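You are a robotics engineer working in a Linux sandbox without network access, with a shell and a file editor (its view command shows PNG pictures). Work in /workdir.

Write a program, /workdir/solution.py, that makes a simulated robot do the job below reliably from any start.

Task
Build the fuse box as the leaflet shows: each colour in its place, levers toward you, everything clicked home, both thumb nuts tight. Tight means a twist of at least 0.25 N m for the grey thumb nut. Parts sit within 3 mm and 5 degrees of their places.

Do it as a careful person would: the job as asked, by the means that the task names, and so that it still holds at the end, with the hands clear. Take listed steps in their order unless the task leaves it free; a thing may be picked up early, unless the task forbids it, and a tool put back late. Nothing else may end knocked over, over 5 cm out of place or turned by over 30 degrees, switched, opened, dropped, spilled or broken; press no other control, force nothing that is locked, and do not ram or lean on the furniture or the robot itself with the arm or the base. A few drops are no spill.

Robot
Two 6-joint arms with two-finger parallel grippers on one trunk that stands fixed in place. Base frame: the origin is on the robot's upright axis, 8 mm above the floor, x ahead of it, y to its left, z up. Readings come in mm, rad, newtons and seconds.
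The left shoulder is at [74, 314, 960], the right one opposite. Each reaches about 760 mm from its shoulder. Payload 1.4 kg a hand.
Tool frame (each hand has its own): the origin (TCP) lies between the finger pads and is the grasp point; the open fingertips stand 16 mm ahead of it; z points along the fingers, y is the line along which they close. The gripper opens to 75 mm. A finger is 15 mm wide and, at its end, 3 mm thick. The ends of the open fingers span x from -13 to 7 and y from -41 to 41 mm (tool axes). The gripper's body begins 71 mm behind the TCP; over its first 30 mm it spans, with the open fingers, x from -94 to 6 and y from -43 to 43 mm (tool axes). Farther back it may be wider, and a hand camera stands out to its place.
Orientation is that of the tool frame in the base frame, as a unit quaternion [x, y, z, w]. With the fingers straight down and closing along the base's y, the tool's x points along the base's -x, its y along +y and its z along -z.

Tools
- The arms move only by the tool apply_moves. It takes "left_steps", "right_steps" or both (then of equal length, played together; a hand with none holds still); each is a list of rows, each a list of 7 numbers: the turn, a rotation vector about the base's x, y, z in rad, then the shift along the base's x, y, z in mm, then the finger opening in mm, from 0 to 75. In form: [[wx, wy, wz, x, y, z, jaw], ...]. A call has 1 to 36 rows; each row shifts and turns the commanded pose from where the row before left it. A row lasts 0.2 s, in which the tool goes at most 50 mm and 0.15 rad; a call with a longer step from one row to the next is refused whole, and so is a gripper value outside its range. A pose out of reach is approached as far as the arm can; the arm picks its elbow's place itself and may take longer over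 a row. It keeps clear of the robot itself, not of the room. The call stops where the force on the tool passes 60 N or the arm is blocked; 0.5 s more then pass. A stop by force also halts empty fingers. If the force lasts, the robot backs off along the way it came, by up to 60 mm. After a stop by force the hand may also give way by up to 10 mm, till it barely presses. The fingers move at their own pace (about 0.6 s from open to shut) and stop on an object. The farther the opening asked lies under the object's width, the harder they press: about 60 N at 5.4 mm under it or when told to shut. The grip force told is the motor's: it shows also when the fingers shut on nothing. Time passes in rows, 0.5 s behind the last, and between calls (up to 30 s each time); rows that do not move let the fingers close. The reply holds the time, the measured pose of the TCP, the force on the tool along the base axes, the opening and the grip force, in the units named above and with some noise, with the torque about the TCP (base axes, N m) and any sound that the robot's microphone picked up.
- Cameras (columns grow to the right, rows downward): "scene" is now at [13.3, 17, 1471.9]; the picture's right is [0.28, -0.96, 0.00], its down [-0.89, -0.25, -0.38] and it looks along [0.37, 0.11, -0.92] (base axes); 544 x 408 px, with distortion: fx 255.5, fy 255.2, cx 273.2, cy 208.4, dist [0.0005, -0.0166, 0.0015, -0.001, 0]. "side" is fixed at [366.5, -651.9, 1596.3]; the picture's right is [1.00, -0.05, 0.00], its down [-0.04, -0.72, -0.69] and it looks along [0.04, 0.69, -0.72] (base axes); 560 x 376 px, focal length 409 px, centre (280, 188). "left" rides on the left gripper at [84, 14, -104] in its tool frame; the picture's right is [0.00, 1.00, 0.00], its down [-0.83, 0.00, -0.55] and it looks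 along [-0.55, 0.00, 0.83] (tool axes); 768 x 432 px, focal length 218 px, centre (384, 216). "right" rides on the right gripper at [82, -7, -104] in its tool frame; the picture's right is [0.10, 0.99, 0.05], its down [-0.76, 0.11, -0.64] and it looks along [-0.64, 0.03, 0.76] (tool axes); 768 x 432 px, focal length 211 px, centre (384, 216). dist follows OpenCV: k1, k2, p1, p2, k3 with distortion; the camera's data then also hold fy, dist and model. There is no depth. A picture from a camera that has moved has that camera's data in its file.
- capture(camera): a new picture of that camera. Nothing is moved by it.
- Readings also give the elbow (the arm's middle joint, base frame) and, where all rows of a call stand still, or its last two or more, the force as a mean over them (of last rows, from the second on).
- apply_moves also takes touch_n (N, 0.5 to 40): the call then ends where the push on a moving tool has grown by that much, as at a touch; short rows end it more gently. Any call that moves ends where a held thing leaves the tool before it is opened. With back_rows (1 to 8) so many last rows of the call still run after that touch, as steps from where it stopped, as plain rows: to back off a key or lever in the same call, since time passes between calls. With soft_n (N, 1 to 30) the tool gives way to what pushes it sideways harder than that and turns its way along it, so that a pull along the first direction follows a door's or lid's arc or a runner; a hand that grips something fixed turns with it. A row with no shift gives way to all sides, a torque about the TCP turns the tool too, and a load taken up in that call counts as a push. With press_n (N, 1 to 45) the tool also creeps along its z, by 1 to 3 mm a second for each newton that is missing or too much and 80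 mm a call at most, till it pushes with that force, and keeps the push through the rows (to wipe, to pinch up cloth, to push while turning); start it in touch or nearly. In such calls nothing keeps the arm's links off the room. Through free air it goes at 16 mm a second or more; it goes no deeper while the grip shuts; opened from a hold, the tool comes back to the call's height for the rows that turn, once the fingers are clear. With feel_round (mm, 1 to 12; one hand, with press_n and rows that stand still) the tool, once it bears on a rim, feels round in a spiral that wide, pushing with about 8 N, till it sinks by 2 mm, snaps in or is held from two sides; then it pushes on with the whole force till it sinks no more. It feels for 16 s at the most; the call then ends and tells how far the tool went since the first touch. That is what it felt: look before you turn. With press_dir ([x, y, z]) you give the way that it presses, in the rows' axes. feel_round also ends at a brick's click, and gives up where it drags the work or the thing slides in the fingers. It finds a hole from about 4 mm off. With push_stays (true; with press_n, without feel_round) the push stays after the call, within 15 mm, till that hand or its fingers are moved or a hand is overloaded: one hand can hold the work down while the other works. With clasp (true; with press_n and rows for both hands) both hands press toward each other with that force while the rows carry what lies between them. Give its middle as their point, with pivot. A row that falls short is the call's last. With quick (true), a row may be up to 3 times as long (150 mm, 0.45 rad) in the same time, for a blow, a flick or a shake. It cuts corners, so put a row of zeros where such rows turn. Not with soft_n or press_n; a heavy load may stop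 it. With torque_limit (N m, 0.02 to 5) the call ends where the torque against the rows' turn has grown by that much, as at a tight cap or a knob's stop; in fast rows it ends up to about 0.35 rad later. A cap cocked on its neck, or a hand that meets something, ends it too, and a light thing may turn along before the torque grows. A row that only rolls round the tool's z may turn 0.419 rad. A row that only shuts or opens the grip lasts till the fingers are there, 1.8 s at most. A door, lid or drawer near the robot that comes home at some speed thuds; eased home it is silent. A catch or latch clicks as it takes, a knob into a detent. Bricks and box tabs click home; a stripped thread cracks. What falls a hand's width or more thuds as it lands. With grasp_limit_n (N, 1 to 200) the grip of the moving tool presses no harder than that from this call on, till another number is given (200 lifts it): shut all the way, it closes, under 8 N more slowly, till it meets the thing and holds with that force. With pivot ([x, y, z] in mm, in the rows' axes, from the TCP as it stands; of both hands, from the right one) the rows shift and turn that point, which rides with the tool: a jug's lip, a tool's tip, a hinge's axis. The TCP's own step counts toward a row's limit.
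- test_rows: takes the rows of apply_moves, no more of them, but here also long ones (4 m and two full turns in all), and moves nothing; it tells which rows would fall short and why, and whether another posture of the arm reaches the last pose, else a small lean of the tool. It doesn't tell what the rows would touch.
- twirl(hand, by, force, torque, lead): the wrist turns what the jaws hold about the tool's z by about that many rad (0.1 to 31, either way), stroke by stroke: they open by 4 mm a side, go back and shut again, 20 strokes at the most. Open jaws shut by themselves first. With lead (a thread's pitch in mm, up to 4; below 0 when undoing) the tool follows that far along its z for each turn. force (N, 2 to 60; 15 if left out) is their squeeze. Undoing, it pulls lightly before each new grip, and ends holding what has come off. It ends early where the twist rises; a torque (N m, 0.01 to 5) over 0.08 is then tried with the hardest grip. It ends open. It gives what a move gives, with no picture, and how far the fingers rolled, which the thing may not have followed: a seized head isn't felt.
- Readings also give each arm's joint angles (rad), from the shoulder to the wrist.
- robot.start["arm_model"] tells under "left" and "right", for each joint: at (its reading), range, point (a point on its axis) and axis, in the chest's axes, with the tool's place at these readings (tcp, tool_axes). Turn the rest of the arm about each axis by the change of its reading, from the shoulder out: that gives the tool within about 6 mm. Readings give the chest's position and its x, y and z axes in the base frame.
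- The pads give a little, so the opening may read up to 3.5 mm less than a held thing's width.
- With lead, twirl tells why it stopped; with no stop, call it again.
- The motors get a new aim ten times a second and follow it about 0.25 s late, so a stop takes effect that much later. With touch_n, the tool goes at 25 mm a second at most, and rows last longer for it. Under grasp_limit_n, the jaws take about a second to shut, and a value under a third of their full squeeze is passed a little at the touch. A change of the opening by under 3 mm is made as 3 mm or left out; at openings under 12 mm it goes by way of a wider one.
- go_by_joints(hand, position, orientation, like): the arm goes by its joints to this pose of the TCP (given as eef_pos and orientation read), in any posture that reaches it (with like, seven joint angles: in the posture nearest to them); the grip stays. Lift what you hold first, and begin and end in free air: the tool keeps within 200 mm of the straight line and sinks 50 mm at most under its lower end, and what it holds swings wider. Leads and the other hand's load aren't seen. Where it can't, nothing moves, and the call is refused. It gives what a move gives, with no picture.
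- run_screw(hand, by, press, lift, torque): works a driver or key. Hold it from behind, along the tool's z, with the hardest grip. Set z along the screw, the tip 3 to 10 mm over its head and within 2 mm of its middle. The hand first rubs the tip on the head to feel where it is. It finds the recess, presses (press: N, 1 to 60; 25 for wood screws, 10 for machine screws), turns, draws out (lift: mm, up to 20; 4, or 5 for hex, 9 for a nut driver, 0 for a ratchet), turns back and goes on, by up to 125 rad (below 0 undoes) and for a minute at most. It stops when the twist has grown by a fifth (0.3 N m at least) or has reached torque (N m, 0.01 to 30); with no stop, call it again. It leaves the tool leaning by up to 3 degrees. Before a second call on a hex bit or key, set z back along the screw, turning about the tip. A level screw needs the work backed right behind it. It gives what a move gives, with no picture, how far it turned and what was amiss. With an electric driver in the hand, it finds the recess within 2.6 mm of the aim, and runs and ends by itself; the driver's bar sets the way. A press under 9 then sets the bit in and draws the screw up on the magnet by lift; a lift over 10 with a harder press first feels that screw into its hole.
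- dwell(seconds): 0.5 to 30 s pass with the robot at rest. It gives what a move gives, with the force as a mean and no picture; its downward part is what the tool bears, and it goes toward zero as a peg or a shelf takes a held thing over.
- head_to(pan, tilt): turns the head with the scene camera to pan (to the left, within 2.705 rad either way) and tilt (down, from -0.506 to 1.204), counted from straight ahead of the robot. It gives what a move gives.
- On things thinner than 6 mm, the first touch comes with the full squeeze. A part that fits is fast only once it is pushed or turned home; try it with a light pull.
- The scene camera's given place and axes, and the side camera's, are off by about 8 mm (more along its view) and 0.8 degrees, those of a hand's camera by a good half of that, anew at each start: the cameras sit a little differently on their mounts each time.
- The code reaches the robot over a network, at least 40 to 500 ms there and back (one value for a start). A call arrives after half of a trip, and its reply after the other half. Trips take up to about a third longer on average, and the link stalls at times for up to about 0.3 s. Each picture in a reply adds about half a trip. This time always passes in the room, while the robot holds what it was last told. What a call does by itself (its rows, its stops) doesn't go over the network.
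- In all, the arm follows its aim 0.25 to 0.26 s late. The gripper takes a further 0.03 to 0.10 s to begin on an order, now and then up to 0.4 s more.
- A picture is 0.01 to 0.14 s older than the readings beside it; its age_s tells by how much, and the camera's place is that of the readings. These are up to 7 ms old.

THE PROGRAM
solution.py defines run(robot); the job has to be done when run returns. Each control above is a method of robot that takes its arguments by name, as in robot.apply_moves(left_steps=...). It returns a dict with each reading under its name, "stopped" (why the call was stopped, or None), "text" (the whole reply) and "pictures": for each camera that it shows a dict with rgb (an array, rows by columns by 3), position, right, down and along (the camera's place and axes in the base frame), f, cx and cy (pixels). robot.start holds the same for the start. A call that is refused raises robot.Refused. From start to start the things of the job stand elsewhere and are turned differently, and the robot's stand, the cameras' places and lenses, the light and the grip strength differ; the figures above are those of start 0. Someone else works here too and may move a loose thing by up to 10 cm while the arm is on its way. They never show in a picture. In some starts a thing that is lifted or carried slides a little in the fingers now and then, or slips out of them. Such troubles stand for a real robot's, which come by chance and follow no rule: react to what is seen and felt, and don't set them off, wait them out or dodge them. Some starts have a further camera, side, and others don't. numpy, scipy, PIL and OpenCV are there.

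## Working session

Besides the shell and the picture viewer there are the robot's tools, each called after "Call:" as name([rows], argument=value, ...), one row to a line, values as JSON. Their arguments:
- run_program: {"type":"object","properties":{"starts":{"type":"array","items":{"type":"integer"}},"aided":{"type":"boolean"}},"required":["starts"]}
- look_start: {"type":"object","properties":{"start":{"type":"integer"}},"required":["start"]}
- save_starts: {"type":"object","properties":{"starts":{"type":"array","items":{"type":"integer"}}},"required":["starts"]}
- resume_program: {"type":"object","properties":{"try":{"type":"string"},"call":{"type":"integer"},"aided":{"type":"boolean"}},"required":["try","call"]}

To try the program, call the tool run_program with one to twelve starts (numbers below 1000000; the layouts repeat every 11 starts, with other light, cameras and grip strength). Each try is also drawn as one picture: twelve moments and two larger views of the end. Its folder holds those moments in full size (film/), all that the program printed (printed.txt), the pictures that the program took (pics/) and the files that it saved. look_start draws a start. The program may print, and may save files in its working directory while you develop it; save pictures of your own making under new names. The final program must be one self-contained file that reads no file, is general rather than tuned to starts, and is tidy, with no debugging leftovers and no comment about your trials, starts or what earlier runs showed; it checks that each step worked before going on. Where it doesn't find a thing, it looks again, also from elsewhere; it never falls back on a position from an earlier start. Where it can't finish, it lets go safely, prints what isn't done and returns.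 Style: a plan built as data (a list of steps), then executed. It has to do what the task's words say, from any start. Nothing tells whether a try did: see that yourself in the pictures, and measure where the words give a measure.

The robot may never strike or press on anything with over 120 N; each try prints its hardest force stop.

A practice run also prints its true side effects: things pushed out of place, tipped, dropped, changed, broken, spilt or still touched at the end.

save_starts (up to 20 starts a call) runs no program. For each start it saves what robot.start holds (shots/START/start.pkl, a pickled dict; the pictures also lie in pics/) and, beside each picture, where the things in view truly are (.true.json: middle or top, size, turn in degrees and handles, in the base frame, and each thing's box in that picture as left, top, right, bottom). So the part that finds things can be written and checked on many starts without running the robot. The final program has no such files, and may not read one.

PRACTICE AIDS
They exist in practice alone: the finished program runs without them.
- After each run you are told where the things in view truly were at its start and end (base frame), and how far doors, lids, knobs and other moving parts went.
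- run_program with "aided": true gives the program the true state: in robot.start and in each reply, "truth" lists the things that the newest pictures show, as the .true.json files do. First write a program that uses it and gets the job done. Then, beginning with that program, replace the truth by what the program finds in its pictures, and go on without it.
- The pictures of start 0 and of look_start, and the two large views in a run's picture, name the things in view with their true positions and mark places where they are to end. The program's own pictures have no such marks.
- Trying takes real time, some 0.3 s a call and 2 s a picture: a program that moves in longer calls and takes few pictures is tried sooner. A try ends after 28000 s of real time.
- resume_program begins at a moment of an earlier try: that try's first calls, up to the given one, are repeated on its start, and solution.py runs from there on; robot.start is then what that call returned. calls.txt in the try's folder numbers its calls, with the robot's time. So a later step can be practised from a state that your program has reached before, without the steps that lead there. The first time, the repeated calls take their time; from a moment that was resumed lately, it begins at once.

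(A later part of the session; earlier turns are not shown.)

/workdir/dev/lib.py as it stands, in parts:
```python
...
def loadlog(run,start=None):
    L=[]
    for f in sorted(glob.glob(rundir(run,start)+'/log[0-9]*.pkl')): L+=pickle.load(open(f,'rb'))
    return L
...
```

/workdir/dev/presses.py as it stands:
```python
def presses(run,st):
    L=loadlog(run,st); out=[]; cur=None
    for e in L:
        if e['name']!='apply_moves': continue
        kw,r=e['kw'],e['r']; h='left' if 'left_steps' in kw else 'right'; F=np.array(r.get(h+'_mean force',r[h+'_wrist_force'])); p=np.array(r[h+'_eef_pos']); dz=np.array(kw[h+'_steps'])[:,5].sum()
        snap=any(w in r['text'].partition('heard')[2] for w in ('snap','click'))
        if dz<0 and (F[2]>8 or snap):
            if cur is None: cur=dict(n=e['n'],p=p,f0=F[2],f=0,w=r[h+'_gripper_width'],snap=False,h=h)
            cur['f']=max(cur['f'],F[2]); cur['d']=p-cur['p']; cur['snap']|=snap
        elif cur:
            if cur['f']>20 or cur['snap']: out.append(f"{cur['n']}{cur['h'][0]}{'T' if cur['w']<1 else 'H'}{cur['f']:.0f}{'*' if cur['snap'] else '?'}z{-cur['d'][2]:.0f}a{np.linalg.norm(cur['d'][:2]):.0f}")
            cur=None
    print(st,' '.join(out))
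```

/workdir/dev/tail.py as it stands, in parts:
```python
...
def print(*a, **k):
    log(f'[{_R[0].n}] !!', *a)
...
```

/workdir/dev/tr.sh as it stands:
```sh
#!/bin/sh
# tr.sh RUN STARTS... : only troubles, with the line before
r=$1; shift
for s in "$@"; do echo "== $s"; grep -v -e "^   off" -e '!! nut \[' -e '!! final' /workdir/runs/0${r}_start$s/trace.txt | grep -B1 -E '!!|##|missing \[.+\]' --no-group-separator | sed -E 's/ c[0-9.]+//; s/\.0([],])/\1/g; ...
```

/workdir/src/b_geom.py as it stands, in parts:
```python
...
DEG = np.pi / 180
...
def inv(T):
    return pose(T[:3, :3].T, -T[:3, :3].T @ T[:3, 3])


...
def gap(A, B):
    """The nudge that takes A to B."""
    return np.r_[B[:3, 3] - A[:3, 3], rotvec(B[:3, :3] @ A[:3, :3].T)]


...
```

```bash
cd /workdir; N=80 dev/tr.sh 28 55 56 58 59 60 62 65 2>&1 | cut -c1-130
```

```text
== 55
[762] brown busbar pick l at[47,0,10] yy z[-0.3,0,-1] sk0 lean15
[764] !! brown busbar is not where it was
[772] brown busbar drag l from[-5,130,-0] by[-20,0,0] at[2,3,4] lean16
[783] !! brown busbar is not as it seemed
[1007] cover fit
[1039] !! cover has slid in the fingers
[1093] strip pick l at[0,0,9] yy z[0,0,-1] sk0 lean0
[1096] !! left arm fell short
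[1289] nut fit
## calls 1423 cpu 246
== 56
[172] switch pick l at[-16,0,59] yy z[0.8,0,0.6] sk0 lean38
[176] !! switch is not as it seemed
[758] brown busbar pick r at[48,0,12] yy z[-0.7,0,-0.7] sk34 lean43
[760] !! brown busbar is not where it was
[787] brown busbar drag l from[-162,218,-9] by[-200,0,0] at[14,5,4] lean30
[797] !! brown busbar is not where it was
[816] brown busbar drag l from[-538,229,-8] by[0,-200,0] at[18,5,4] lean57
[827] !! brown busbar is not where it was
[835] brown busbar drag l from[-533,212,-7] by[0,-180,0] at[17,5,4] lean49
[844] !! brown busbar is not where it was
[928] blue busbar pick l at[0,0,7] yy z[0,0,-1] sk27 lean7
[940] !! fingers shut to 10.8 mm, not 5.8 mm
[1061] strip pick l at[0,0,10] yy z[-0.3,0,-1] sk0 lean15
[1063] !! strip is not where it was
[1299] nut fit
[1413] !! fingers miss the nut
[1421] !! stopped in row 16 (left hand): the held thing left the tool
[1433] !! left arm fell short
[1435] !! left arm fell short
## calls 1457 cpu 309
== 58
[202] switch drag l from[-401,168,14] by[-60,-0,0] at[18,-4,24] lean41
[214] !! switch is not where it was
[222] !! no way to bring it is found
[230] !! no way to bring it is found
[238] !! no way to bring it is found
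[246] !! no way to bring it is found
[254] !! no way to bring it is found
[262] !! no way to bring it is found
[270] !! no way to bring it is found
[278] !! no way to bring it is found
## failed switch 278
[966] nut drag l from[-239,189,5] by[-0,-60,0] at[2,5,18] lean45
[976] !! nut is not where it was
[976] blue busbar drag r from[18,156,-0] by[-120,-0,0] at[-22,5,5] lean40
[980] !! blue busbar is not as it seemed
[1024] blue busbar hand_over r at[45,0,9] yy z[0,0,-1] sk0.0 lean66
[1025] !! stopped in row 8 (left hand): the held thing left the tool
[1025] !! blue busbar has slipped out
[1232] nut fit
[1417] !! no way to bring it is found
[1425] !! no way to bring it is found
[1433] !! no way to bring it is found
[1441] !! no way to bring it is found
[1449] !! no way to bring it is found
[1457] !! no way to bring it is found
[1465] !! no way to bring it is found
[1473] !! no way to bring it is found
[1481] !! no way to bring it is found
## failed nut 1481
## calls 1484 cpu 345
== 59
[807] orange lay [350,-220]
[809] !! orange has slid in the fingers
[809] orange lay [296,191]
[811] !! orange has slid in the fingers
[926] blue busbar pick l at[-46,0,12] yy z[0.7,0,-0.7] sk27 lean45
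[940] !! fingers do not get round the blue busbar
[966] blue busbar pick l at[0,0,12] yy z[-0.7,0,-0.7] sk0 lean46
[968] !! blue busbar is not where it was
[1369] nut fit
## calls 1581 cpu 222
== 60
[1040] nut drag l from[-187,183,5] by[-140,0,0] at[2,4,18] lean38
[1051] !! nut is not where it was
[1051] cover pick l at[109,-28,53] yx z[0,0.9,-0.5] sk0 lean60
[1062] !! fingers do not get round the cover
[1339] nut pick l at[0,0,16] yy z[0.7,0,-0.7] sk0 lean52
[1351] !! fingers shut to 0.0 mm, not 24.9 mm
[1397] nut fit
## calls 1520 cpu 343
== 62
[858] cover fit
[896] !! cover is not home
[1027] nut fit
[1048] !! nut is not home
[1048] nut pick l at[0,0,11] yy z[0,0,-1] sk0 lean0
[1050] !! nut is not where it was
[1050] nut pick l at[0,0,11] yy z[0.6,0,-0.8] sk0 lean36
[1052] !! nut is not where it was
[1073] nut fit
[1096] !! nut is not home
[1096] nut pick l at[0,0,11] yy z[0.3,0,-0.9] sk0 lean20
[1098] !! nut is not where it was
[1098] !! no way to bring it is found
[1106] !! no way to bring it is found
[1114] !! no way to bring it is found
[1122] nut drag l from[-136,-21,6] by[-20,-0,0] at[-3,-10,-2] lean41
[1131] !! no way to bring it is found
## failed nut 1131
[1139] !! no way to bring it is found
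[1147] !! no way to bring it is found
[1155] !! no way to bring it is found
[1163] !! no way to bring it is found
[1171] !! no way to bring it is found
[1179] !! no way to bring it is found
[1187] !! no way to bring it is found
[1195] !! no way to bring it is found
[1203] !! no way to bring it is found
## failed nut 1203
## calls 1206 cpu 497
== 65
[1164] nut fit
## calls 1356 cpu 205
```

```bash
cd /workdir && grep -v -e '\] !! nut \[' -e '\] !! final' runs/028_start62/trace.txt | cut -c1-130 | grep -A22 '^\[858\]'; ./q "
L=loadlog(28,62); tcalls(L,858,1052,'cover')" | cut -c1-260 | sed -n 1,90p
```

```text
[858] cover fit c0.0
[896] !! cover: the cover is not home
[896] cover pick c4.5 l at[-109,-12,48] yx z[0.0,-0.0,-1.0] sk0 lean1
[907] cover fit c0.0
   off [-0.8,1.0,0.1] [0.4,-0.1,0.3] sup 0.58 base [0.7,2.0,0.2] [-0.3,0.1,0.4]
[944] strip pick c2.8 r at[0,0,10] yy z[-0.3,0.0,-1.0] sk0 lean15
[956] strip fit c0.0
   off [0.1,0.8,-0.6] [3.9,-0.1,0.0] sup 0.65 base [0.5,2.3,0.2] [-0.3,0.1,0.3]
[1013] nut pick c2.8 l at[0,0,11] yy z[-0.5,0.0,-0.9] sk0 lean28
[1027] nut fit c0.0
[1048] !! nut: the nut is not home
[1048] nut pick c2.3 l at[0,0,11] yy z[0.0,0.0,-1.0] sk0 lean0
[1050] !! nut: the nut is not where it was
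[1050] nut pick c3.7 l at[0,0,11] yy z[0.6,0.0,-0.8] sk0 lean36
[1052] !! nut: the nut is not where it was
[1060] nut pick c5.4 l at[0,0,11] yy z[-0.6,0.0,-0.8] sk0 lean40
[1073] nut fit c0.0
[1096] !! nut: the nut is not home
[1096] nut pick c3.2 l at[0,0,11] yy z[0.3,0.0,-0.9] sk0 lean20
[1098] !! nut: the nut is not where it was
[1098] !! nut: no way to bring it is found
[1106] !! nut: no way to bring it is found
[1114] !! nut: no way to bring it is found
 | [81,-405,65]F[2,-4,0]
859 capl est[2.7,0.9,89.4][-0.0,-0.2,-0.6] 1162/0.56 true[475.0,12.0,837.0] y-88 t0 b0.33 | [0,2,-4]F[-3,3,-2] | [0,-1,-15]F[2,-4,-1]
862 capl est[-0.7,-1.2,70.7][-0.1,0.1,0.3] 1171/0.57 true[473.0,15.0,818.0] y-87 t0 b0.33 | [1,0,-2]F[-3,3,-1] | [0,0,-1]F[-2,2,-1] | [-1,0,0]F[-1,1,-1] | [0,0,0]F[-2,2,-1] | [0,0,0]F[4,-6,-2] | [1,0,1]F[-1,1,-2]
869 capl est[-0.0,-0.0,68.1][0.1,-0.1,0.1] 1129/0.60 true[474.0,14.0,816.0] y-87 t0 b0.29 | [0,0,-4]F[0,0,-1] | [0,0,-4]F[0,-1,0] | [0,0,-4]F[2,-3,0] | [0,0,-4]F[3,-4,-1] | [0,0,-4]F[-2,3,-1] | [0,0,-2]F[-5,6,0] | [0,0,-1]F[4,-6,3] | [0,0,-1]F[5,-7,6]
878 capl est[0.2,-0.6,49.9][0.1,-0.2,-0.0] 1022/0.64 true[474.0,14.0,797.0] y-88 t0 b0.22 | [0,0,3]F[3,-3,1] | [0,0,0]F[1,-2,0] w19.5 | [0,0,10]F[0,1,-1] | [0,0,9]F[-1,0,-1]
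883 capl b0.22 | [0,0,0]F[1,-2,0] w0.0 | [-15,99,-9]F[-1,0,-1]
886 capl b0.04 | [1,-1,-6]F[3,-3,1] | [1,0,-1]F[0,1,2] | [1,0,-1]F[-3,3,0] | [0,0,-11]F[3,-5,8] | [-3,-4,-6]F[-3,2,12] | [-6,0,-6]F[-2,1,18] | [9,4,12]F[-4,2,6] | [0,0,25]F[0,-1,-2]
895 capl b0.05 | [26,126,-2]F[-5,2,0]
897 capl b0.03 | [-1,0,-8]F[-4,2,-1]
899 capl b0.04 | [0,0,-18]F[0,0,1]
901 capl b0.01 | [0,0,-1]F[-4,2,1] | [0,0,0]F[-1,0,3] w10.5 | [0,0,3]F[-2,0,0] | [0,0,60]F[-1,1,-3]
906 capl est[-14.9,12.4,106.6][-0.2,0.2,0.0] 1411/0.54 true[474.0,15.0,854.0] y-88 t0 b0.09 | [-13,-16,-14]F[5,-2,8]
908 capl est[13.2,-11.4,100.2][1.3,0.6,0.0] 1368/0.55 true[462.0,0.0,848.0] y-88 t1 b0.33 | [301,461,-37]F[-1,0,1]
910 capr est[13.2,-11.1,99.8][1.6,0.8,0.0] 884/0.35 true[463.0,0.0,848.0] y-88 t2 b0.17
911 capl est[13.3,-11.5,99.8][1.7,0.8,0.1] 1375/0.52 true[463.0,0.0,848.0] y-88 t2 b0.32
912 capr est[13.4,-11.3,99.7][1.7,0.8,0.1] 880/0.33 true[463.0,0.0,848.0] y-88 t2 b0.15
913 capl est[13.3,-11.5,99.8][1.7,0.8,0.1] 1342/0.52 true[463.0,0.0,848.0] y-88 t2 b0.33 | [0,0,6]F[-7,3,-2]
915 capl est[12.6,-11.2,101.0][1.7,0.9,0.2] 1353/0.52 true[463.0,0.0,848.0] y-88 t2 b0.35 | [1,-1,-1]F[-1,0,0]
917 capr est[12.9,-10.8,100.7][1.8,0.9,0.2] 890/0.33 true[463.0,0.0,848.0] y-88 t2 b0.19
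918 capl est[12.9,-11.0,100.5][1.7,0.9,0.3] 1367/0.52 true[463.0,0.0,848.0] y-88 t2 b0.33 | [11,13,-31]F[-3,1,-1] | [1,0,-3]F[-8,3,-1]
921 capr est[0.2,0.9,67.4][-0.1,0.1,0.2] 718/0.44 true[475.0,14.0,815.0] y-88 t0 b0.00
922 capl est[-0.2,0.8,66.7][0.1,0.1,0.2] 1377/0.52 true[474.0,14.0,815.0] y-88 t0 b0.64 | [0,0,1]F[4,-2,-1] | [-1,-1,1]F[5,0,-1] | [0,0,0]F[-4,1,-2] | [-1,0,-1]F[-5,1,-2] | [-1,0,-1]F[4,-1,-1] | [1,-1,1]F[0,0,-2] | [1,0,1]F[-2,1,-2] | [0,1,0]F[3,-1,-2] | [0,0,
937 capr est[-0.1,0.3,49.1][0.4,0.3,0.1] 627/0.49 true[474.0,15.0,797.0] y-88 t0 b0.38
938 capl est[-0.4,0.6,49.2][0.5,-0.1,0.2] 1226/0.51 true[474.0,15.0,797.0] y-88 t0 b0.27 | [-301,-461,39]F[0,-1,-1] | [0,0,0]F[2,-1,1] w19.5 | [0,0,10]F[3,-1,0] | [0,0,13]F[-2,1,0]
943 capl b0.21 | [-204,402,123]F[3,3,2] | [228,262,-196]F[-3,0,1]
946 capr b0.00 | [0,-3,-6]F[-4,0,1]
948 capr b0.00 | [0,0,-10]F[-1,0,2]
950 capr b0.00 | [-1,0,0]F[2,0,0] | [0,0,0]F[4,1,0] w13.9 | [0,0,3]F[2,1,-1] | [0,0,8]F[1,1,-2]
955 capr est[273.2,-29.4,12.8][0.1,-1.0,176.1] 302/0.54 true[474.0,15.0,797.0] y-87 t0 b0.00 | [-19,263,67]F[0,-1,1]
957 capr est[0.8,-40.5,80.9][0.6,-0.5,-0.3] 266/0.54 true[474.0,15.0,797.0] y-87 t0 b0.43 | [-2,1,0]F[0,0,-1] | [-1,0,-5]F[2,1,0] | [70,-428,-111]F[2,-2,-1]
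961 capl est[0.3,-43.6,75.0][1.1,-0.2,0.3] 266/0.43 true[474.0,15.0,797.0] y-87 t0 b0.15
962 capr est[0.8,-43.0,74.7][1.0,-0.4,0.2] 255/0.52 true[474.0,15.0,797.0] y-87 t0 b0.44 | [0,1,-2]F[-3,-3,0] | [-1,0,0]F[0,0,-1]
965 capl est[-1.4,-42.8,71.2][1.1,0.1,0.2] 265/0.32 true[474.0,15.0,797.0] y-87 t0 b0.16
966 capr est[-2.0,-43.5,71.2][0.9,0.0,0.3] 273/0.50 true[474.0,15.0,797.0] y-87 t0 b0.47 | [1,-1,1]F[-4,-3,-1] | [0,-1,0]F[-4,-3,-1] | [0,0,-1]F[-7,-5,0] | [0,0,0]F[-3,-1,0] | [1,0,0]F[-4,-2,0] | [0,0,0]F[-3,-2,0] | [-1,1,0]F[4,3,1] | [1,0,1]F[-4,-3,-2] | [0,0
978 capl est[-0.9,-42.4,69.7][1.2,-0.1,0.1] 264/0.29 true[475.0,15.0,797.0] y-88 t0 b0.14
979 capr est[-0.8,-41.6,69.4][1.2,-0.3,0.2] 310/0.56 true[475.0,15.0,797.0] y-88 t0 b0.48 | [-69,429,111]F[-3,-3,-2] | [-3,-2,-5]F[1,0,12] | [0,-2,-5]F[2,2,19] | [0,-1,-5]F[0,0,23] | [-1,-2,-5]F[-2,-2,26] | [-2,-2,-5]F[-3,-2,28] | [-3,-2,-5]F[-3,-2,33] | [-2,-
995 capr b0.46 | [-206,-525,126]F[2,-2,1] | [0,0,0]F[-2,-3,-1] w0.0 | [176,-510,-121]F[-5,5,0]
999 capl b0.27 | [1,0,-4]F[4,-3,0] | [0,0,-7]F[3,-2,2] | [0,0,-4]F[1,-1,7] | [-4,-2,-6]F[1,-2,12] | [-4,-2,-6]F[1,-2,18] | [-4,-2,-5]F[0,0,23] | [-4,0,-5]F[0,0,26] | [-4,0,-5]F[-2,2,27] | [-5,0,-5]F[-3,2,32] | [-5,1,-5]F[-3,3,36]heard: snap | [31,5,38]F[-1,0,4
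1012 capl b0.31 | [197,254,-69]F[-2,0,2]
1014 capl b0.04 | [-1,-2,-9]F[3,0,0]
1016 capl b0.06 | [2,-2,1]F[1,0,2] | [-2,0,-2]F[1,1,0] | [0,0,-18]F[3,1,1]
1020 capl b0.10 | [1,0,1]F[-4,1,1] | [-1,0,0]F[5,-1,1] | [0,0,0]F[6,0,0] w24.1 | [0,0,3]F[1,1,-1] | [0,0,8]F[0,0,-1]
1026 capl est[-244.4,165.0,14.8][-0.6,-0.6,-101.5] 82/0.28 true[475.0,15.0,797.0] y-88 t0 b0.13 | [-108,-145,78]F[5,-2,-1]
1028 capl est[-83.6,52.6,92.5][-0.5,-0.2,-120.2] 83/0.37 true[475.0,15.0,797.0] y-88 t0 b0.42 | [0,19,-4]F[3,-2,-1] | [1,2,-1]F[3,-1,0] | [179,580,-127]F[0,0,2]
1032 capr est[-104.1,53.5,87.8][0.2,-0.0,-119.9] 15/0.43 true[475.0,15.0,797.0] y-88 t0 b0.48
1033 capl est[-104.4,53.3,87.8][0.4,-0.1,-119.9] 80/0.40 true[475.0,15.0,797.0] y-88 t0 b0.44
1034 capr est[-104.3,53.5,87.7][0.3,-0.1,-119.8] 19/0.49 true[475.0,15.0,797.0] y-88 t0 b0.45
1035 capl est[-104.3,53.5,87.7][0.3,-0.1,-119.8] 80/0.41 true[475.0,15.0,797.0] y-88 t0 b0.43 | [0,0,-1]F[-1,1,0] | [-1,0,-2]F[2,0,1] | [0,0,-4]F[0,0,0] | [0,0,-4]F[0,0,2] | [0,0,-1]F[-2,0,1]
1041 capr est[-104.9,53.1,77.4][-0.5,-0.2,-120.0] 18/0.48 true[475.0,15.0,797.0] y-88 t0 b0.50
1042 capl est[-105.0,53.0,77.6][-0.5,-0.1,-120.1] 82/0.37 true[475.0,15.0,797.0] y-88 t0 b0.47 | [-180,-579,128]F[-2,1,-2] | [0,0,0]F[-4,1,1] w33.0 | [0,0,10]F[3,-1,-2] | [0,0,17]F[0,0,-2]
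1047 capl b0.46 | [4,1,-4]F[1,0,1]
1049 capl b0.39 | [100,50,-68]F[-1,-1,1]
1051 capl b0.26 | [-121,40,105]F[6,-1,0]
```

View /workdir/runs/028_start62/film.png

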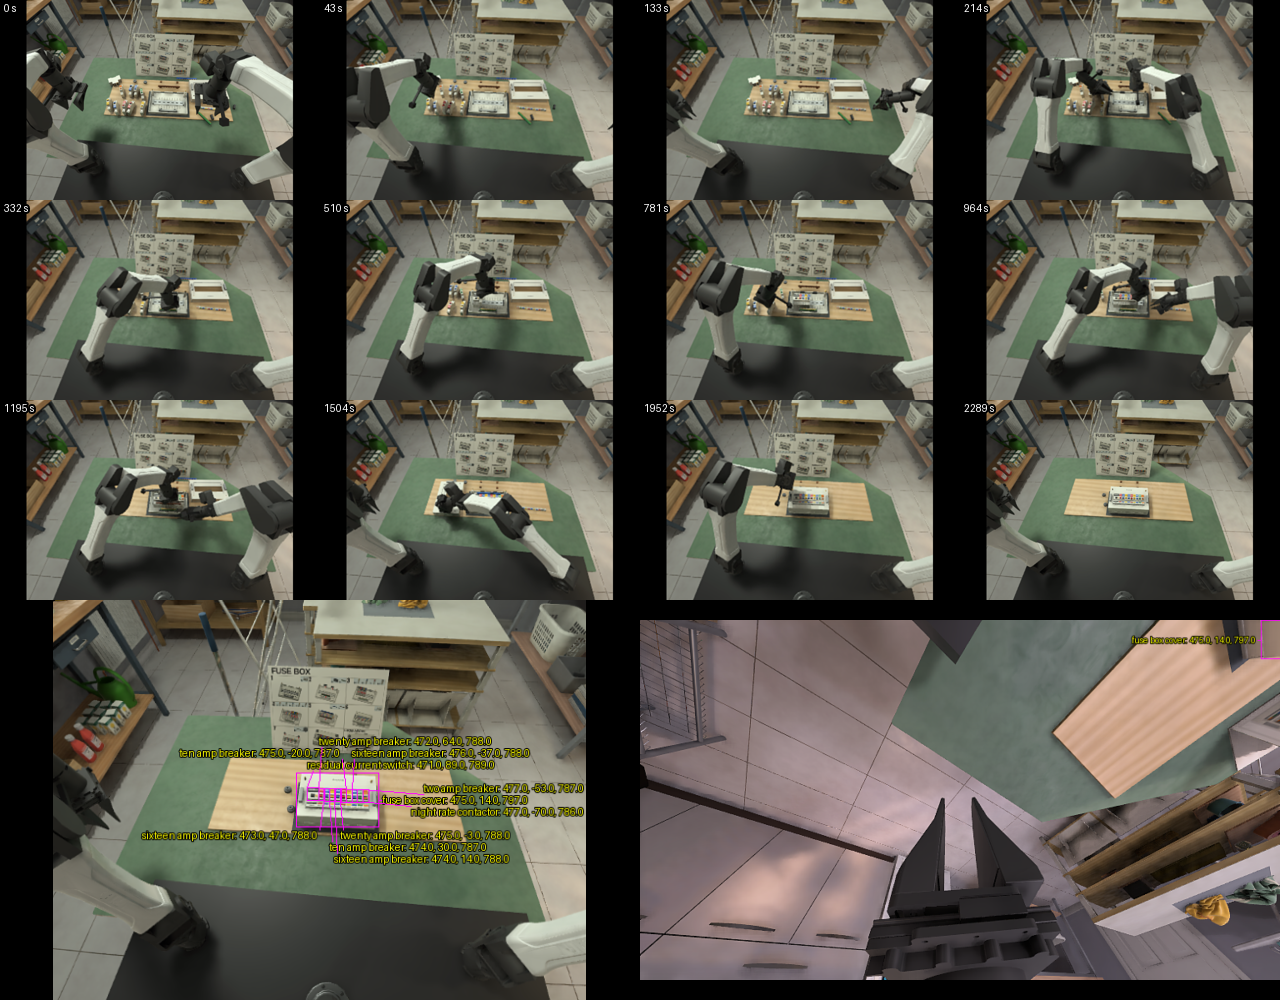

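```bash
cd /workdir && ./q "
L=loadlog(28,62); e=cap(L,1042); B=e['things'][1][1]; p=apply(B,np.array([-STUD_X,STUD_Y,70])*e['scale']); print(e['scale'],STUD_X,STUD_Y,caps(L,1070,1100))
at(L,[1012,1028,1034,1035,1041,1042,1047,1049]+caps(L,1080,1097),p,r=38,size=230,cols=6,model=True)"
```

```text
0.9591407422498851 108.3 55.85 [1072, 1074, 1078, 1079, 1081, 1082, 1088, 1089, 1095, 1097, 1099]
```

View /workdir/v/a.png

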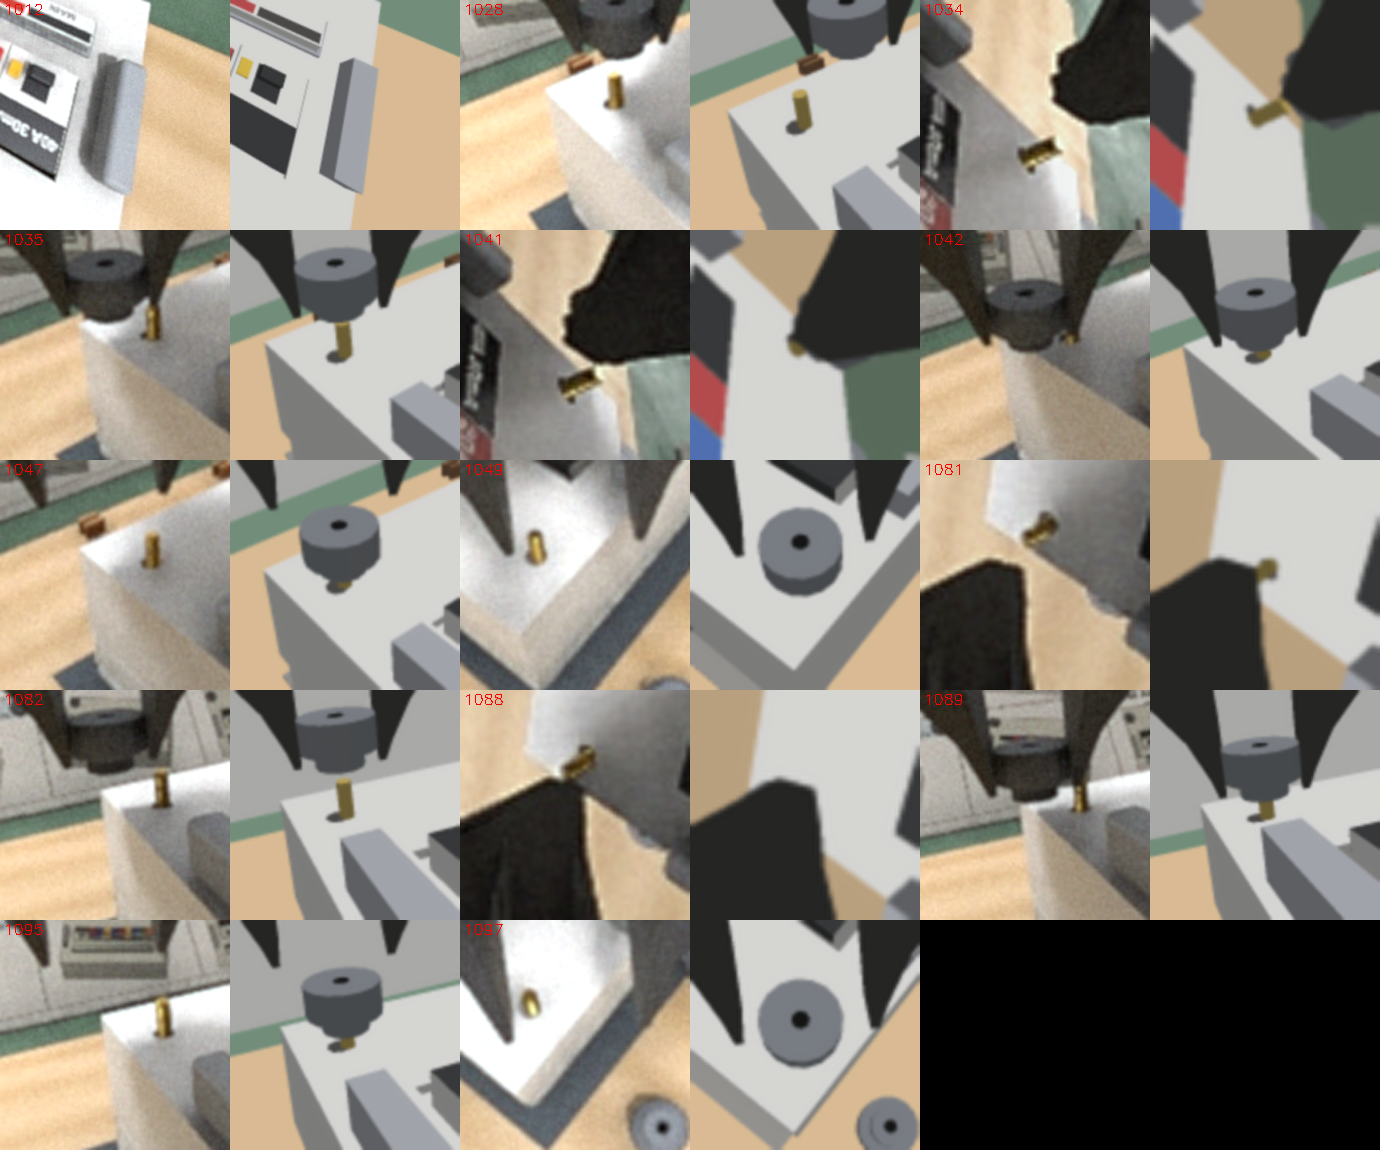

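```bash
cd /workdir && sed -n 61,73p dev/lib.py | cut -c1-220; ./q "
L=loadlog(28,62); show(L,[1012,1028,1032,1047],win=(134,0,634,300),s=1.3,mode='side',cols=2)"
```

```text
def show(L,ns,name='a',win=(234,20,534,220),s=2,mode='side',cols=None):
    ims=[]; D={e['n']:e for e in L}
    for n in ns:
        e=D[n]; v=eview(e); x0,y0,x1,y1=win or (0,0,*v.size)
        up=lambda a:np.ascontiguousarray(cv2.resize(np.clip(a,0,255).astype(np.uint8),None,fx=s,fy=s,interpolation=cv2.INTER_CUBIC)[::-1,::-1])
        im=up(v.rgb[y0:y1,x0:x1]); more=[]
        if 'things' in e and mode!='raw':
            d=Drawing(v,eitems(e),(np.array([x0,y0]),np.array([x1,y1])),fine=max(int(s),1))
            if mode=='side': more=[up(d.rgb)]
            else:
                f=d.face[::-1,::-1]; m=(f!=np.roll(f,1,0))|(f!=np.roll(f,1,1)); m&=(np.add.outer(np.arange(len(m)),np.arange(m.shape[1]))%3==0); im[m]=(255,0,255)
        cv2.putText(im,str(n),(3,14),0,.5,(255,0,0),1); ims+=[im]+more
    sheet(ims,cols or 2,name)
```

View /workdir/v/a.png

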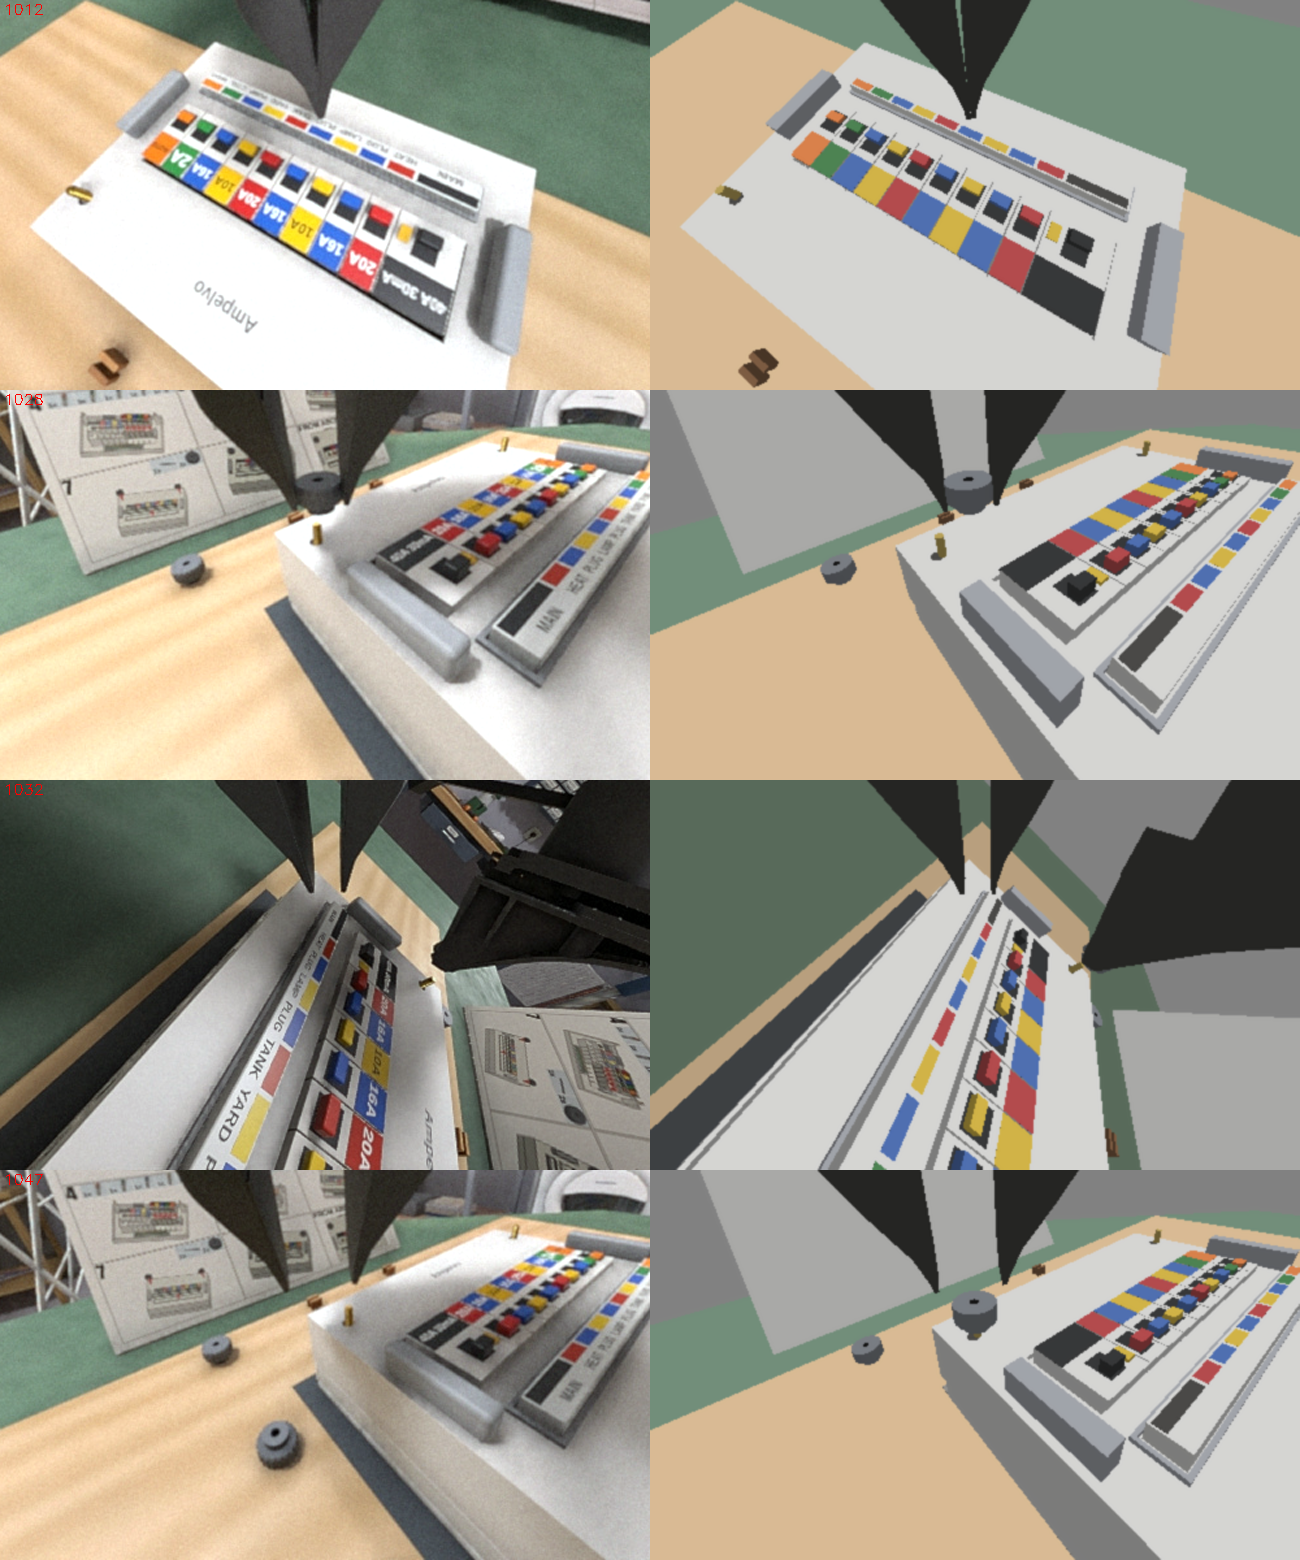

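```bash
cd /workdir && sed -n '/^class Shape/,$p' src/b_geom.py; sed -n '/^class Drawing/,$p' src/d_see.py
```

```text
class Shape:
    """A rigid union of convex solids, with its faces (outward planes) and edges."""

    def __init__(self, solids, scale=1.0):
        self.solids = [(a * scale, b * scale, paint) for a, b, paint in solids]
        corners, planes, edges, paints = [], [], [], []
        self.first_corner, self.first_face = [0], [0]
        for low, high, paint in self.solids:
            n, c, f = len(low), self.first_corner[-1], self.first_face[-1]
            i, j = np.arange(n), (np.arange(n) + 1) % n
            cap = np.cross(low[1] - low[0], low[2] - low[1])
            normal = unit(np.vstack([np.cross(low[j] - low, high - low), cap, cap]))
            on = np.vstack([low, low[0], high[0]])
            middle = (low + high).mean(0) / 2
            normal *= np.sign(((on - middle) * normal).sum(1))[:, None]
            planes.append(np.c_[normal, -(normal * on).sum(1)])
            corners += [low, high]
            edges += [np.c_[c + i, c + j, f + i, np.full(n, f + n)],
                      np.c_[c + n + i, c + n + j, f + i, np.full(n, f + n + 1)],
                      np.c_[c + j, c + n + j, f + i, f + j]]
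            paints += [PAINT[paint]] * (n + 2)
            self.first_corner.append(c + 2 * n)
            self.first_face.append(f + n + 2)
        self.corners, self.planes, self.edges = np.vstack(corners), np.vstack(planes), np.vstack(edges)
        self.paints = np.array(paints)
        self.low, self.high = self.corners.min(0), self.corners.max(0)
        self.middle = (self.low + self.high) / 2
        self.radius = np.linalg.norm(self.high - self.middle)
        lows = np.minimum.reduceat(self.corners, self.first_corner[:-1])
        highs = np.maximum.reduceat(self.corners, self.first_corner[:-1])
        thick = (highs - lows).min(1) > 0.5
        self.boxes = ((lows + highs)[thick] / 2, (highs - lows)[thick] / 2)

    def depth(self, points):
        """How far points lie inside the shape (below zero: about how far outside)."""
        heights = points @ self.planes[:, :3].T + self.planes[:, 3]
        return -np.maximum.reduceat(heights, self.first_face[:-1], axis=-1).min(-1)

    @cached_property
    def dots(self):
        """Matt points on the outside, with normals and paints.  Rare paints get more than their share."""
        found = []
        for (low, high, _), first in zip(self.solids, self.first_face):
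            n = len(low)
            faces = [np.array([low[i], low[(i + 1) % n], high[(i + 1) % n], high[i]]) for i in range(n)]
            for f, ring in enumerate(faces + [low, high], first):
                found += [(ring[[0, i, i + 1]], f) for i in range(1, len(ring) - 1)]
        corners, face = map(np.array, zip(*found))
        area = np.linalg.norm(np.cross(corners[:, 1] - corners[:, 0], corners[:, 2] - corners[:, 0]), axis=1)
        odds = area / np.bincount(self.paints[face], area)[self.paints[face]] ** 0.7
        odds *= ~np.isin(self.paints[face], FICKLE)
        chance = np.random.default_rng(0)
        pick = chance.choice(len(face), 600, p=odds / odds.sum())
        points = np.einsum('nk,nkc->nc', chance.dirichlet([1, 1, 1], 600), corners[pick])
        normals = self.planes[face[pick], :3]
        keep = np.flatnonzero(self.depth(points + 0.03 * normals) < 0)[:240]
        return points[keep], normals[keep], self.paints[face[pick]][keep]
class Drawing:
    """Items (shape, pose) as a view would show them: the face seen in each pixel, and colours."""

    def __init__(self, view, items, window=None, fine=2):
        self.view, self.items, self.fine = view, items, fine
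        self.low, high = window or (np.zeros(2, int), view.size)
        size = (high - self.low) * fine
        rays = [((self.low[k] + (np.arange(size[k]) + 0.5) / fine - view.centre[k]) / view.f)
                .astype(np.float32) for k in (0, 1)]
        nearness = np.zeros(size[::-1], np.int32)
        base = np.zeros(size[::-1], np.int32)
        self.first = [1]
        for shape, T in items:
            self._draw(shape, inv(view.pose) @ T, rays, nearness, base)
            self.first.append(self.first[-1] + len(shape.planes))
        self.face, self.nearness = base + (nearness & 31), nearness.view(np.float32)
        self.paint = np.concatenate([[0]] + [shape.paints for shape, _ in items])
        self.rise = np.concatenate([[1]] + [shape.planes[:, :3] @ T[2, :3] for shape, T in items])
        self.rise[self.paint == PAINT['hand']] = 0
        colours = view.palette[self.paint] * (0.58 + np.where(self.rise > 0, 0.42, 0.15) * self.rise)[:, None]
        image = np.take(np.minimum(colours, 255).astype(np.uint8), self.face, axis=0)
        image = cv2.resize(image, tuple(high - self.low), interpolation=cv2.INTER_AREA)
        self.rgb = cv2.GaussianBlur(image.astype(np.float32), (0, 0), 0.6)

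    def _draw(self, shape, M, rays, nearness, base):
        """Casts rays at each solid.  The low bits of an inverse depth hold the face's number."""
        local = apply(M, shape.corners)
        pixels = (self.view.pixels(local) - self.low) * self.fine
        starts, size = shape.first_corner[:-1], nearness.shape[::-1]
        lows = np.clip(np.minimum.reduceat(pixels, starts) - 1, 0, size).astype(int)
        highs = np.clip(np.maximum.reduceat(pixels, starts) + 1, 0, size).astype(int)
        normal = shape.planes[:, :3] @ M[:3, :3].T
        offset = shape.planes[:, 3] - normal @ M[:3, 3]
        slope = (-normal / np.where(abs(offset) < 1e-3, 1e-3, offset)[:, None]).astype(np.float32)
        shown = (highs > lows).all(1) & (np.maximum.reduceat(local[:, 2], starts) > 5)
        for s in np.flatnonzero(shown):
            (u0, v0), (u1, v1), f0 = lows[s], highs[s], shape.first_face[s]
            across, down = rays[0][u0:u1], rays[1][v0:v1, None]
            enter, leave = None, np.float32(0)
            for f in range(f0, shape.first_face[s + 1]):
                level = slope[f, 0] * across + (slope[f, 1] * down + slope[f, 2])
                if offset[f] > 0:
                    level = level.view(np.int32) & ~31 | (f - f0)
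                    enter = level if enter is None else np.minimum(enter, level, out=enter)
                else:
                    leave = np.maximum(level, leave, out=level)
            if enter is not None:
                hit = (enter.view(np.float32) > leave) & (enter > nearness[v0:v1, u0:u1])
                np.copyto(nearness[v0:v1, u0:u1], enter, where=hit)
                np.copyto(base[v0:v1, u0:u1], self.first[-1] + f0, where=hit)

    def face_at(self, pixels):
        at = np.clip((pixels - self.low) * self.fine, 0, np.array(self.face.shape[::-1]) - 1).astype(int)
        return self.face[at[..., 1], at[..., 0]]

    def mask(self, index):
        face = self.face[::self.fine, ::self.fine]
        return (face >= self.first[index]) & (face < self.first[index + 1])


def sample(image, pixels):
    pixels = (pixels - 0.5).astype(np.float32)
    return cv2.remap(image, pixels[..., 0], pixels[..., 1], cv2.INTER_LINEAR, borderMode=cv2.BORDER_REPLICATE)


def slopes(image, pixels, normal, reach):
    """The change of brightness and hue along short lines that cross edges."""
    line = pixels[:, None] + np.arange(-reach - 0.5, reach + 1)[:, None] * normal[:, None]
    along = normal[:, None, ::-1] * [1, -1]
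    profile = sum(sample(image, line + k * along) for k in (-1, 0, 1)) / 3
    return np.diff(np.log(profile + 25), axis=1) @ HUE_AXES


HUE_AXES = np.array([[0.58, 0.58, 0.58], [0.9, -0.9, 0], [0.5, 0.5, -1.0]], np.float32).T
TAPER = np.array([0.15, 0.55, 0.9, 1, 0.9, 0.55, 0.15], np.float32)


class Edges:
    """Points on an item's drawn edges, each with the few likeliest places of it in the picture."""

    def __init__(self, drawing, index, reach, spacing=3.0):
        self.view, self.reach = drawing.view, reach
        view = drawing.view
        shape, T = drawing.items[index]
        M = inv(view.pose) @ T
        local = apply(M, shape.corners)
        facing = shape.planes @ inv(M)[:, 3] > 0
        edges = shape.edges[facing[shape.edges[:, 2:]].any(1)]
        a, b = local[edges[:, 0]], local[edges[:, 1]]
        length = np.linalg.norm(np.cross(b - a, unit(a + b)), axis=1) * view.f / np.maximum((a + b)[:, 2] / 2, 60)
        count = np.maximum(np.round(length / spacing), length > 1.2).astype(int)
        edges = np.repeat(edges, count, axis=0)
        share = (np.arange(len(edges)) - np.repeat(np.cumsum(count) - count, count) + 0.5) / np.repeat(count, count)
        a, b = local[edges[:, 0]], local[edges[:, 1]]
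        at = a + share[:, None] * (b - a)
        pixels = view.pixels(at)
        normal = unit(view.pixels(at + 0.01 * unit(b - a)) - pixels)[:, ::-1] * [1, -1]
        sides = [drawing.face_at(pixels + k * 0.6 * normal) - drawing.first[index] for k in (-1, 1)]
        keep = (at[:, 2] > 15) & (pixels > 4).all(1) & (pixels < view.size - 4).all(1) & (sides[0] != sides[1])
        keep &= np.any([side == edges[:, k] for side in sides for k in (2, 3)], axis=0)
        keep = np.flatnonzero(keep)
        if len(keep):
            drawn = slopes(drawing.rgb, pixels[keep] - drawing.low, normal[keep], 4)
            strength = np.linalg.norm(drawn, axis=2)
            clear = strength[:, 3:6].max(1) > np.maximum(0.05, 0.45 * strength[:, 2:7].max(1))
            keep, drawn = keep[clear], drawn[clear]
        self.ends, self.share = edges[keep, :2], share[keep, None]
        self.points = shape.corners[self.ends[:, 0]] * (1 - self.share) + shape.corners[self.ends[:, 1]] * self.share
        self.normal, self.pixels = normal[keep], pixels[keep]
        self.places = self.trust = np.zeros((0, 3))
        if len(keep):
            self._match(drawn, slopes(view.rgb, self.pixels, self.normal, reach + 4))

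    def _match(self, drawn, seen):
        model = drawn[:, 1:-1]
        power = np.einsum('ntc,ntc,t->n', model, model, TAPER)[:, None]

        def likeness(profile):
            parts = np.lib.stride_tricks.sliding_window_view(profile, 7, axis=1)
            energy = np.einsum('ndct,ndct,t->nd', parts, parts, TAPER)
            return np.einsum('ndct,ntc->nd', parts, model * TAPER[:, None]), energy

        def summit(c):
            bend = np.minimum(c[:, :-2] - 2 * c[:, 1:-1] + c[:, 2:], -1e-6)
            return np.clip((c[:, :-2] - c[:, 2:]) / (2 * bend), -0.8, 0.8)

        c, energy = likeness(seen)
        inner = c[:, 1:-1]
        agree = np.clip(inner / np.sqrt(power * (energy[:, 1:-1] + 0.002)), 0, 1)
        trust = agree ** 3 * np.clip(inner / power / 0.5, 0, 1) * np.clip(inner / np.sqrt(power) / 0.15, 0, 1)
        trust *= (inner >= c[:, :-2]) & (inner > c[:, 2:])
        places = np.arange(inner.shape[1]) - inner.shape[1] // 2 + summit(c) - summit(likeness(drawn)[0])
        best = np.argsort(-trust, axis=1)[:, :max(3, self.reach // 4)]
        self.trust = np.take_along_axis(trust, best, 1)
        self.places = np.take_along_axis(places, best, 1) + (self.pixels * self.normal).sum(1)[:, None]

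    def misses(self, T, slack):
        """For a pose of the item: each point's miss, its weight, and its gradient by a twist of the item."""
        M = inv(self.view.pose) @ T
        local = apply(M, self.points)
        depth = np.maximum(local[:, 2:], 5)
        off = self.places - (self.view.pixels(local) * self.normal).sum(1)[:, None]
        odds = self.trust * np.exp(-0.5 * (off / slack) ** 2)
        total = odds.sum(1)
        miss = (odds * off).sum(1) / (total + 1e-9)
        weight = (odds * self.trust).sum(1) / (total + 0.1)
        slope = np.c_[self.normal, -(self.normal * local[:, :2] / depth).sum(1)] * self.view.f / depth @ M[:3, :3]
        return miss, weight, np.c_[slope, np.cross(self.points, slope)]

    def likeliest(self, T, ways):
        """The twist that fits best, out of those made of up to one step along each of the ways (columns)."""
        rates = (self.misses(T, 1)[2] @ ways).astype(np.float32)
        off = (self.places - (self.pixels * self.normal).sum(1)[:, None]).astype(np.float32)
        some = slice(None, None, len(off) // 250 + 1)
        grid = np.arange(-self.reach - 4, self.reach + 4, 0.5)[:, None, None]
        chance = np.random.default_rng(0)
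        steps = chance.uniform(-1, 1, (6000, ways.shape[1])) * chance.uniform(0.3, 1, (6000, 1))
        for slack, size in ((2, 0.08), (1.4, 0.04), (1, 0.02), (0.8, 0)):
            table = (self.trust[some] * np.exp(-0.5 * ((off[some] - grid) / slack) ** 2)).max(2)
            at = np.clip(2 * (steps @ rates[some].T - grid.min()) + 0.5, 0, len(grid) - 1).astype(int)
            best = steps[np.argsort(-np.take_along_axis(table, at, 0).sum(1))[:20]]
            steps = np.vstack([best, np.repeat(best, 40, 0) + chance.normal(size=(800, ways.shape[1])) * size])
        return ways @ best[0]


EDGE_NOISE = 1.2    # px; wide, because neighbouring points of an edge err together


def adjust(edge_sets, poses, expected, covariance):
    """Twists the poses so that the edges (a list for each pose) fall on their places.

    The twists are a priori as expected, within the covariance.  Returns them, the information
    that the pictures hold on them, and for each pose the share of its edges that were found.
    """
    x, prior = np.zeros(6 * len(poses)), np.linalg.inv(covariance)
    for stage in (1, 0.85, 0.7, 0.55, 0.4, 0.2, 0, 0):
        information, pull, support = np.zeros_like(prior), np.zeros_like(x), np.zeros(len(poses))
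        for i, (sets, T) in enumerate(zip(edge_sets, poses)):
            own = slice(6 * i, 6 * i + 6)
            for edges in sets:
                miss, weight, slope = edges.misses(T @ twist(x[own]), 0.7 * (0.85 * edges.reach) ** stage)
                information[own, own] += slope.T @ (slope * weight[:, None]) / EDGE_NOISE ** 2
                pull[own] += slope.T @ (weight * miss) / EDGE_NOISE ** 2
                support[i] += weight.sum() / (sum(len(e.points) for e in sets) + 5)
        x = x + np.linalg.solve(information + prior, pull - prior @ (x - expected))
    return x, information, support
```

```bash
cd /workdir && cat > dev/jumps.py <<'E'
def jumps(rs):
    run,st=rs; L=loadlog(run,st); prev=None; out=[]; last={}
    for e in L:
        if 'things' not in e: continue
        R=inv(e['things'][0][1])@e['things'][1][1]
        tr={t['name']:np.array(t['centre']) for t in e['r'].get('truth',[]) if 'earth' in t['name']}
        if prev is not None and e['n']>45:
            d=gap(prev[1],R)
            if np.linalg.norm(d[:2])>2.5 or abs(d[5])>.02:
                mv=[round(float(np.linalg.norm(tr[k]-last[k]))) for k in tr if k in last]
                out.append('%d:%s %.1f° n%d s%.2f t%s'%(e['n'],d[:2].round().tolist(),d[5]/DEG,*e['things'][1][2:4],mv))
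        prev=e['n'],R; last.update(tr)
    print(run,st,' | '.join(out),flush=True)
E
./q "exec(open('dev/jumps.py').read()); pmap(jumps,[(28,s) for s in (55,56,58,59,60,62,65)]+[(26,s) for s in (34,35,36,38,39,42,52)]+[(25,s) for s in (33,37,41,43)])" | cut -c1-900
```

```text
28 55 
28 56 59:[-3.0, 0.0] -0.2° n1148 s0.50 t[0]
28 58 1122:[-0.0, -3.0] -0.9° n282 s0.61 t[0]
28 59 338:[-3.0, -1.0] -0.7° n665 s0.47 t[7] | 359:[3.0, 0.0] -1.0° n656 s0.45 t[2]
28 62 883:[13.0, -12.0] 0.2° n548 s0.22 t[0] | 908:[-14.0, 12.0] 0.1° n200 s0.33 t[0] | 1028:[-17.0, 0.0] -0.3° n161 s0.42 t[0]
28 60 
26 34 
28 65 
26 35 
26 36 203:[10.0, 8.0] 0.3° n94 s0.39 t[0] | 211:[-9.0, -9.0] 0.0° n878 s0.42 t[0] | 274:[-3.0, 12.0] 0.7° n341 s0.49 t[0] | 331:[2.0, -9.0] -0.1° n574 s0.45 t[0]
26 39 
26 38 2685:[6.0, 2.0] 0.2° n217 s0.54 t[0] | 2695:[-3.0, -1.0] -0.0° n0 s0.00 t[0]
26 52 
25 37 
26 42 756:[-4.0, 2.0] 0.9° n556 s0.42 t[0]
25 43 
25 33 849:[-1.0, -3.0] -0.5° n725 s0.45 t[0] | 1033:[-2.0, 10.0] 0.2° n36 s0.72 t[0] | 1064:[1.0, -10.0] -0.1° n547 s0.49 t[0]
25 41 508:[5.0, -23.0] -8.9° n343 s0.28 t[0]
```

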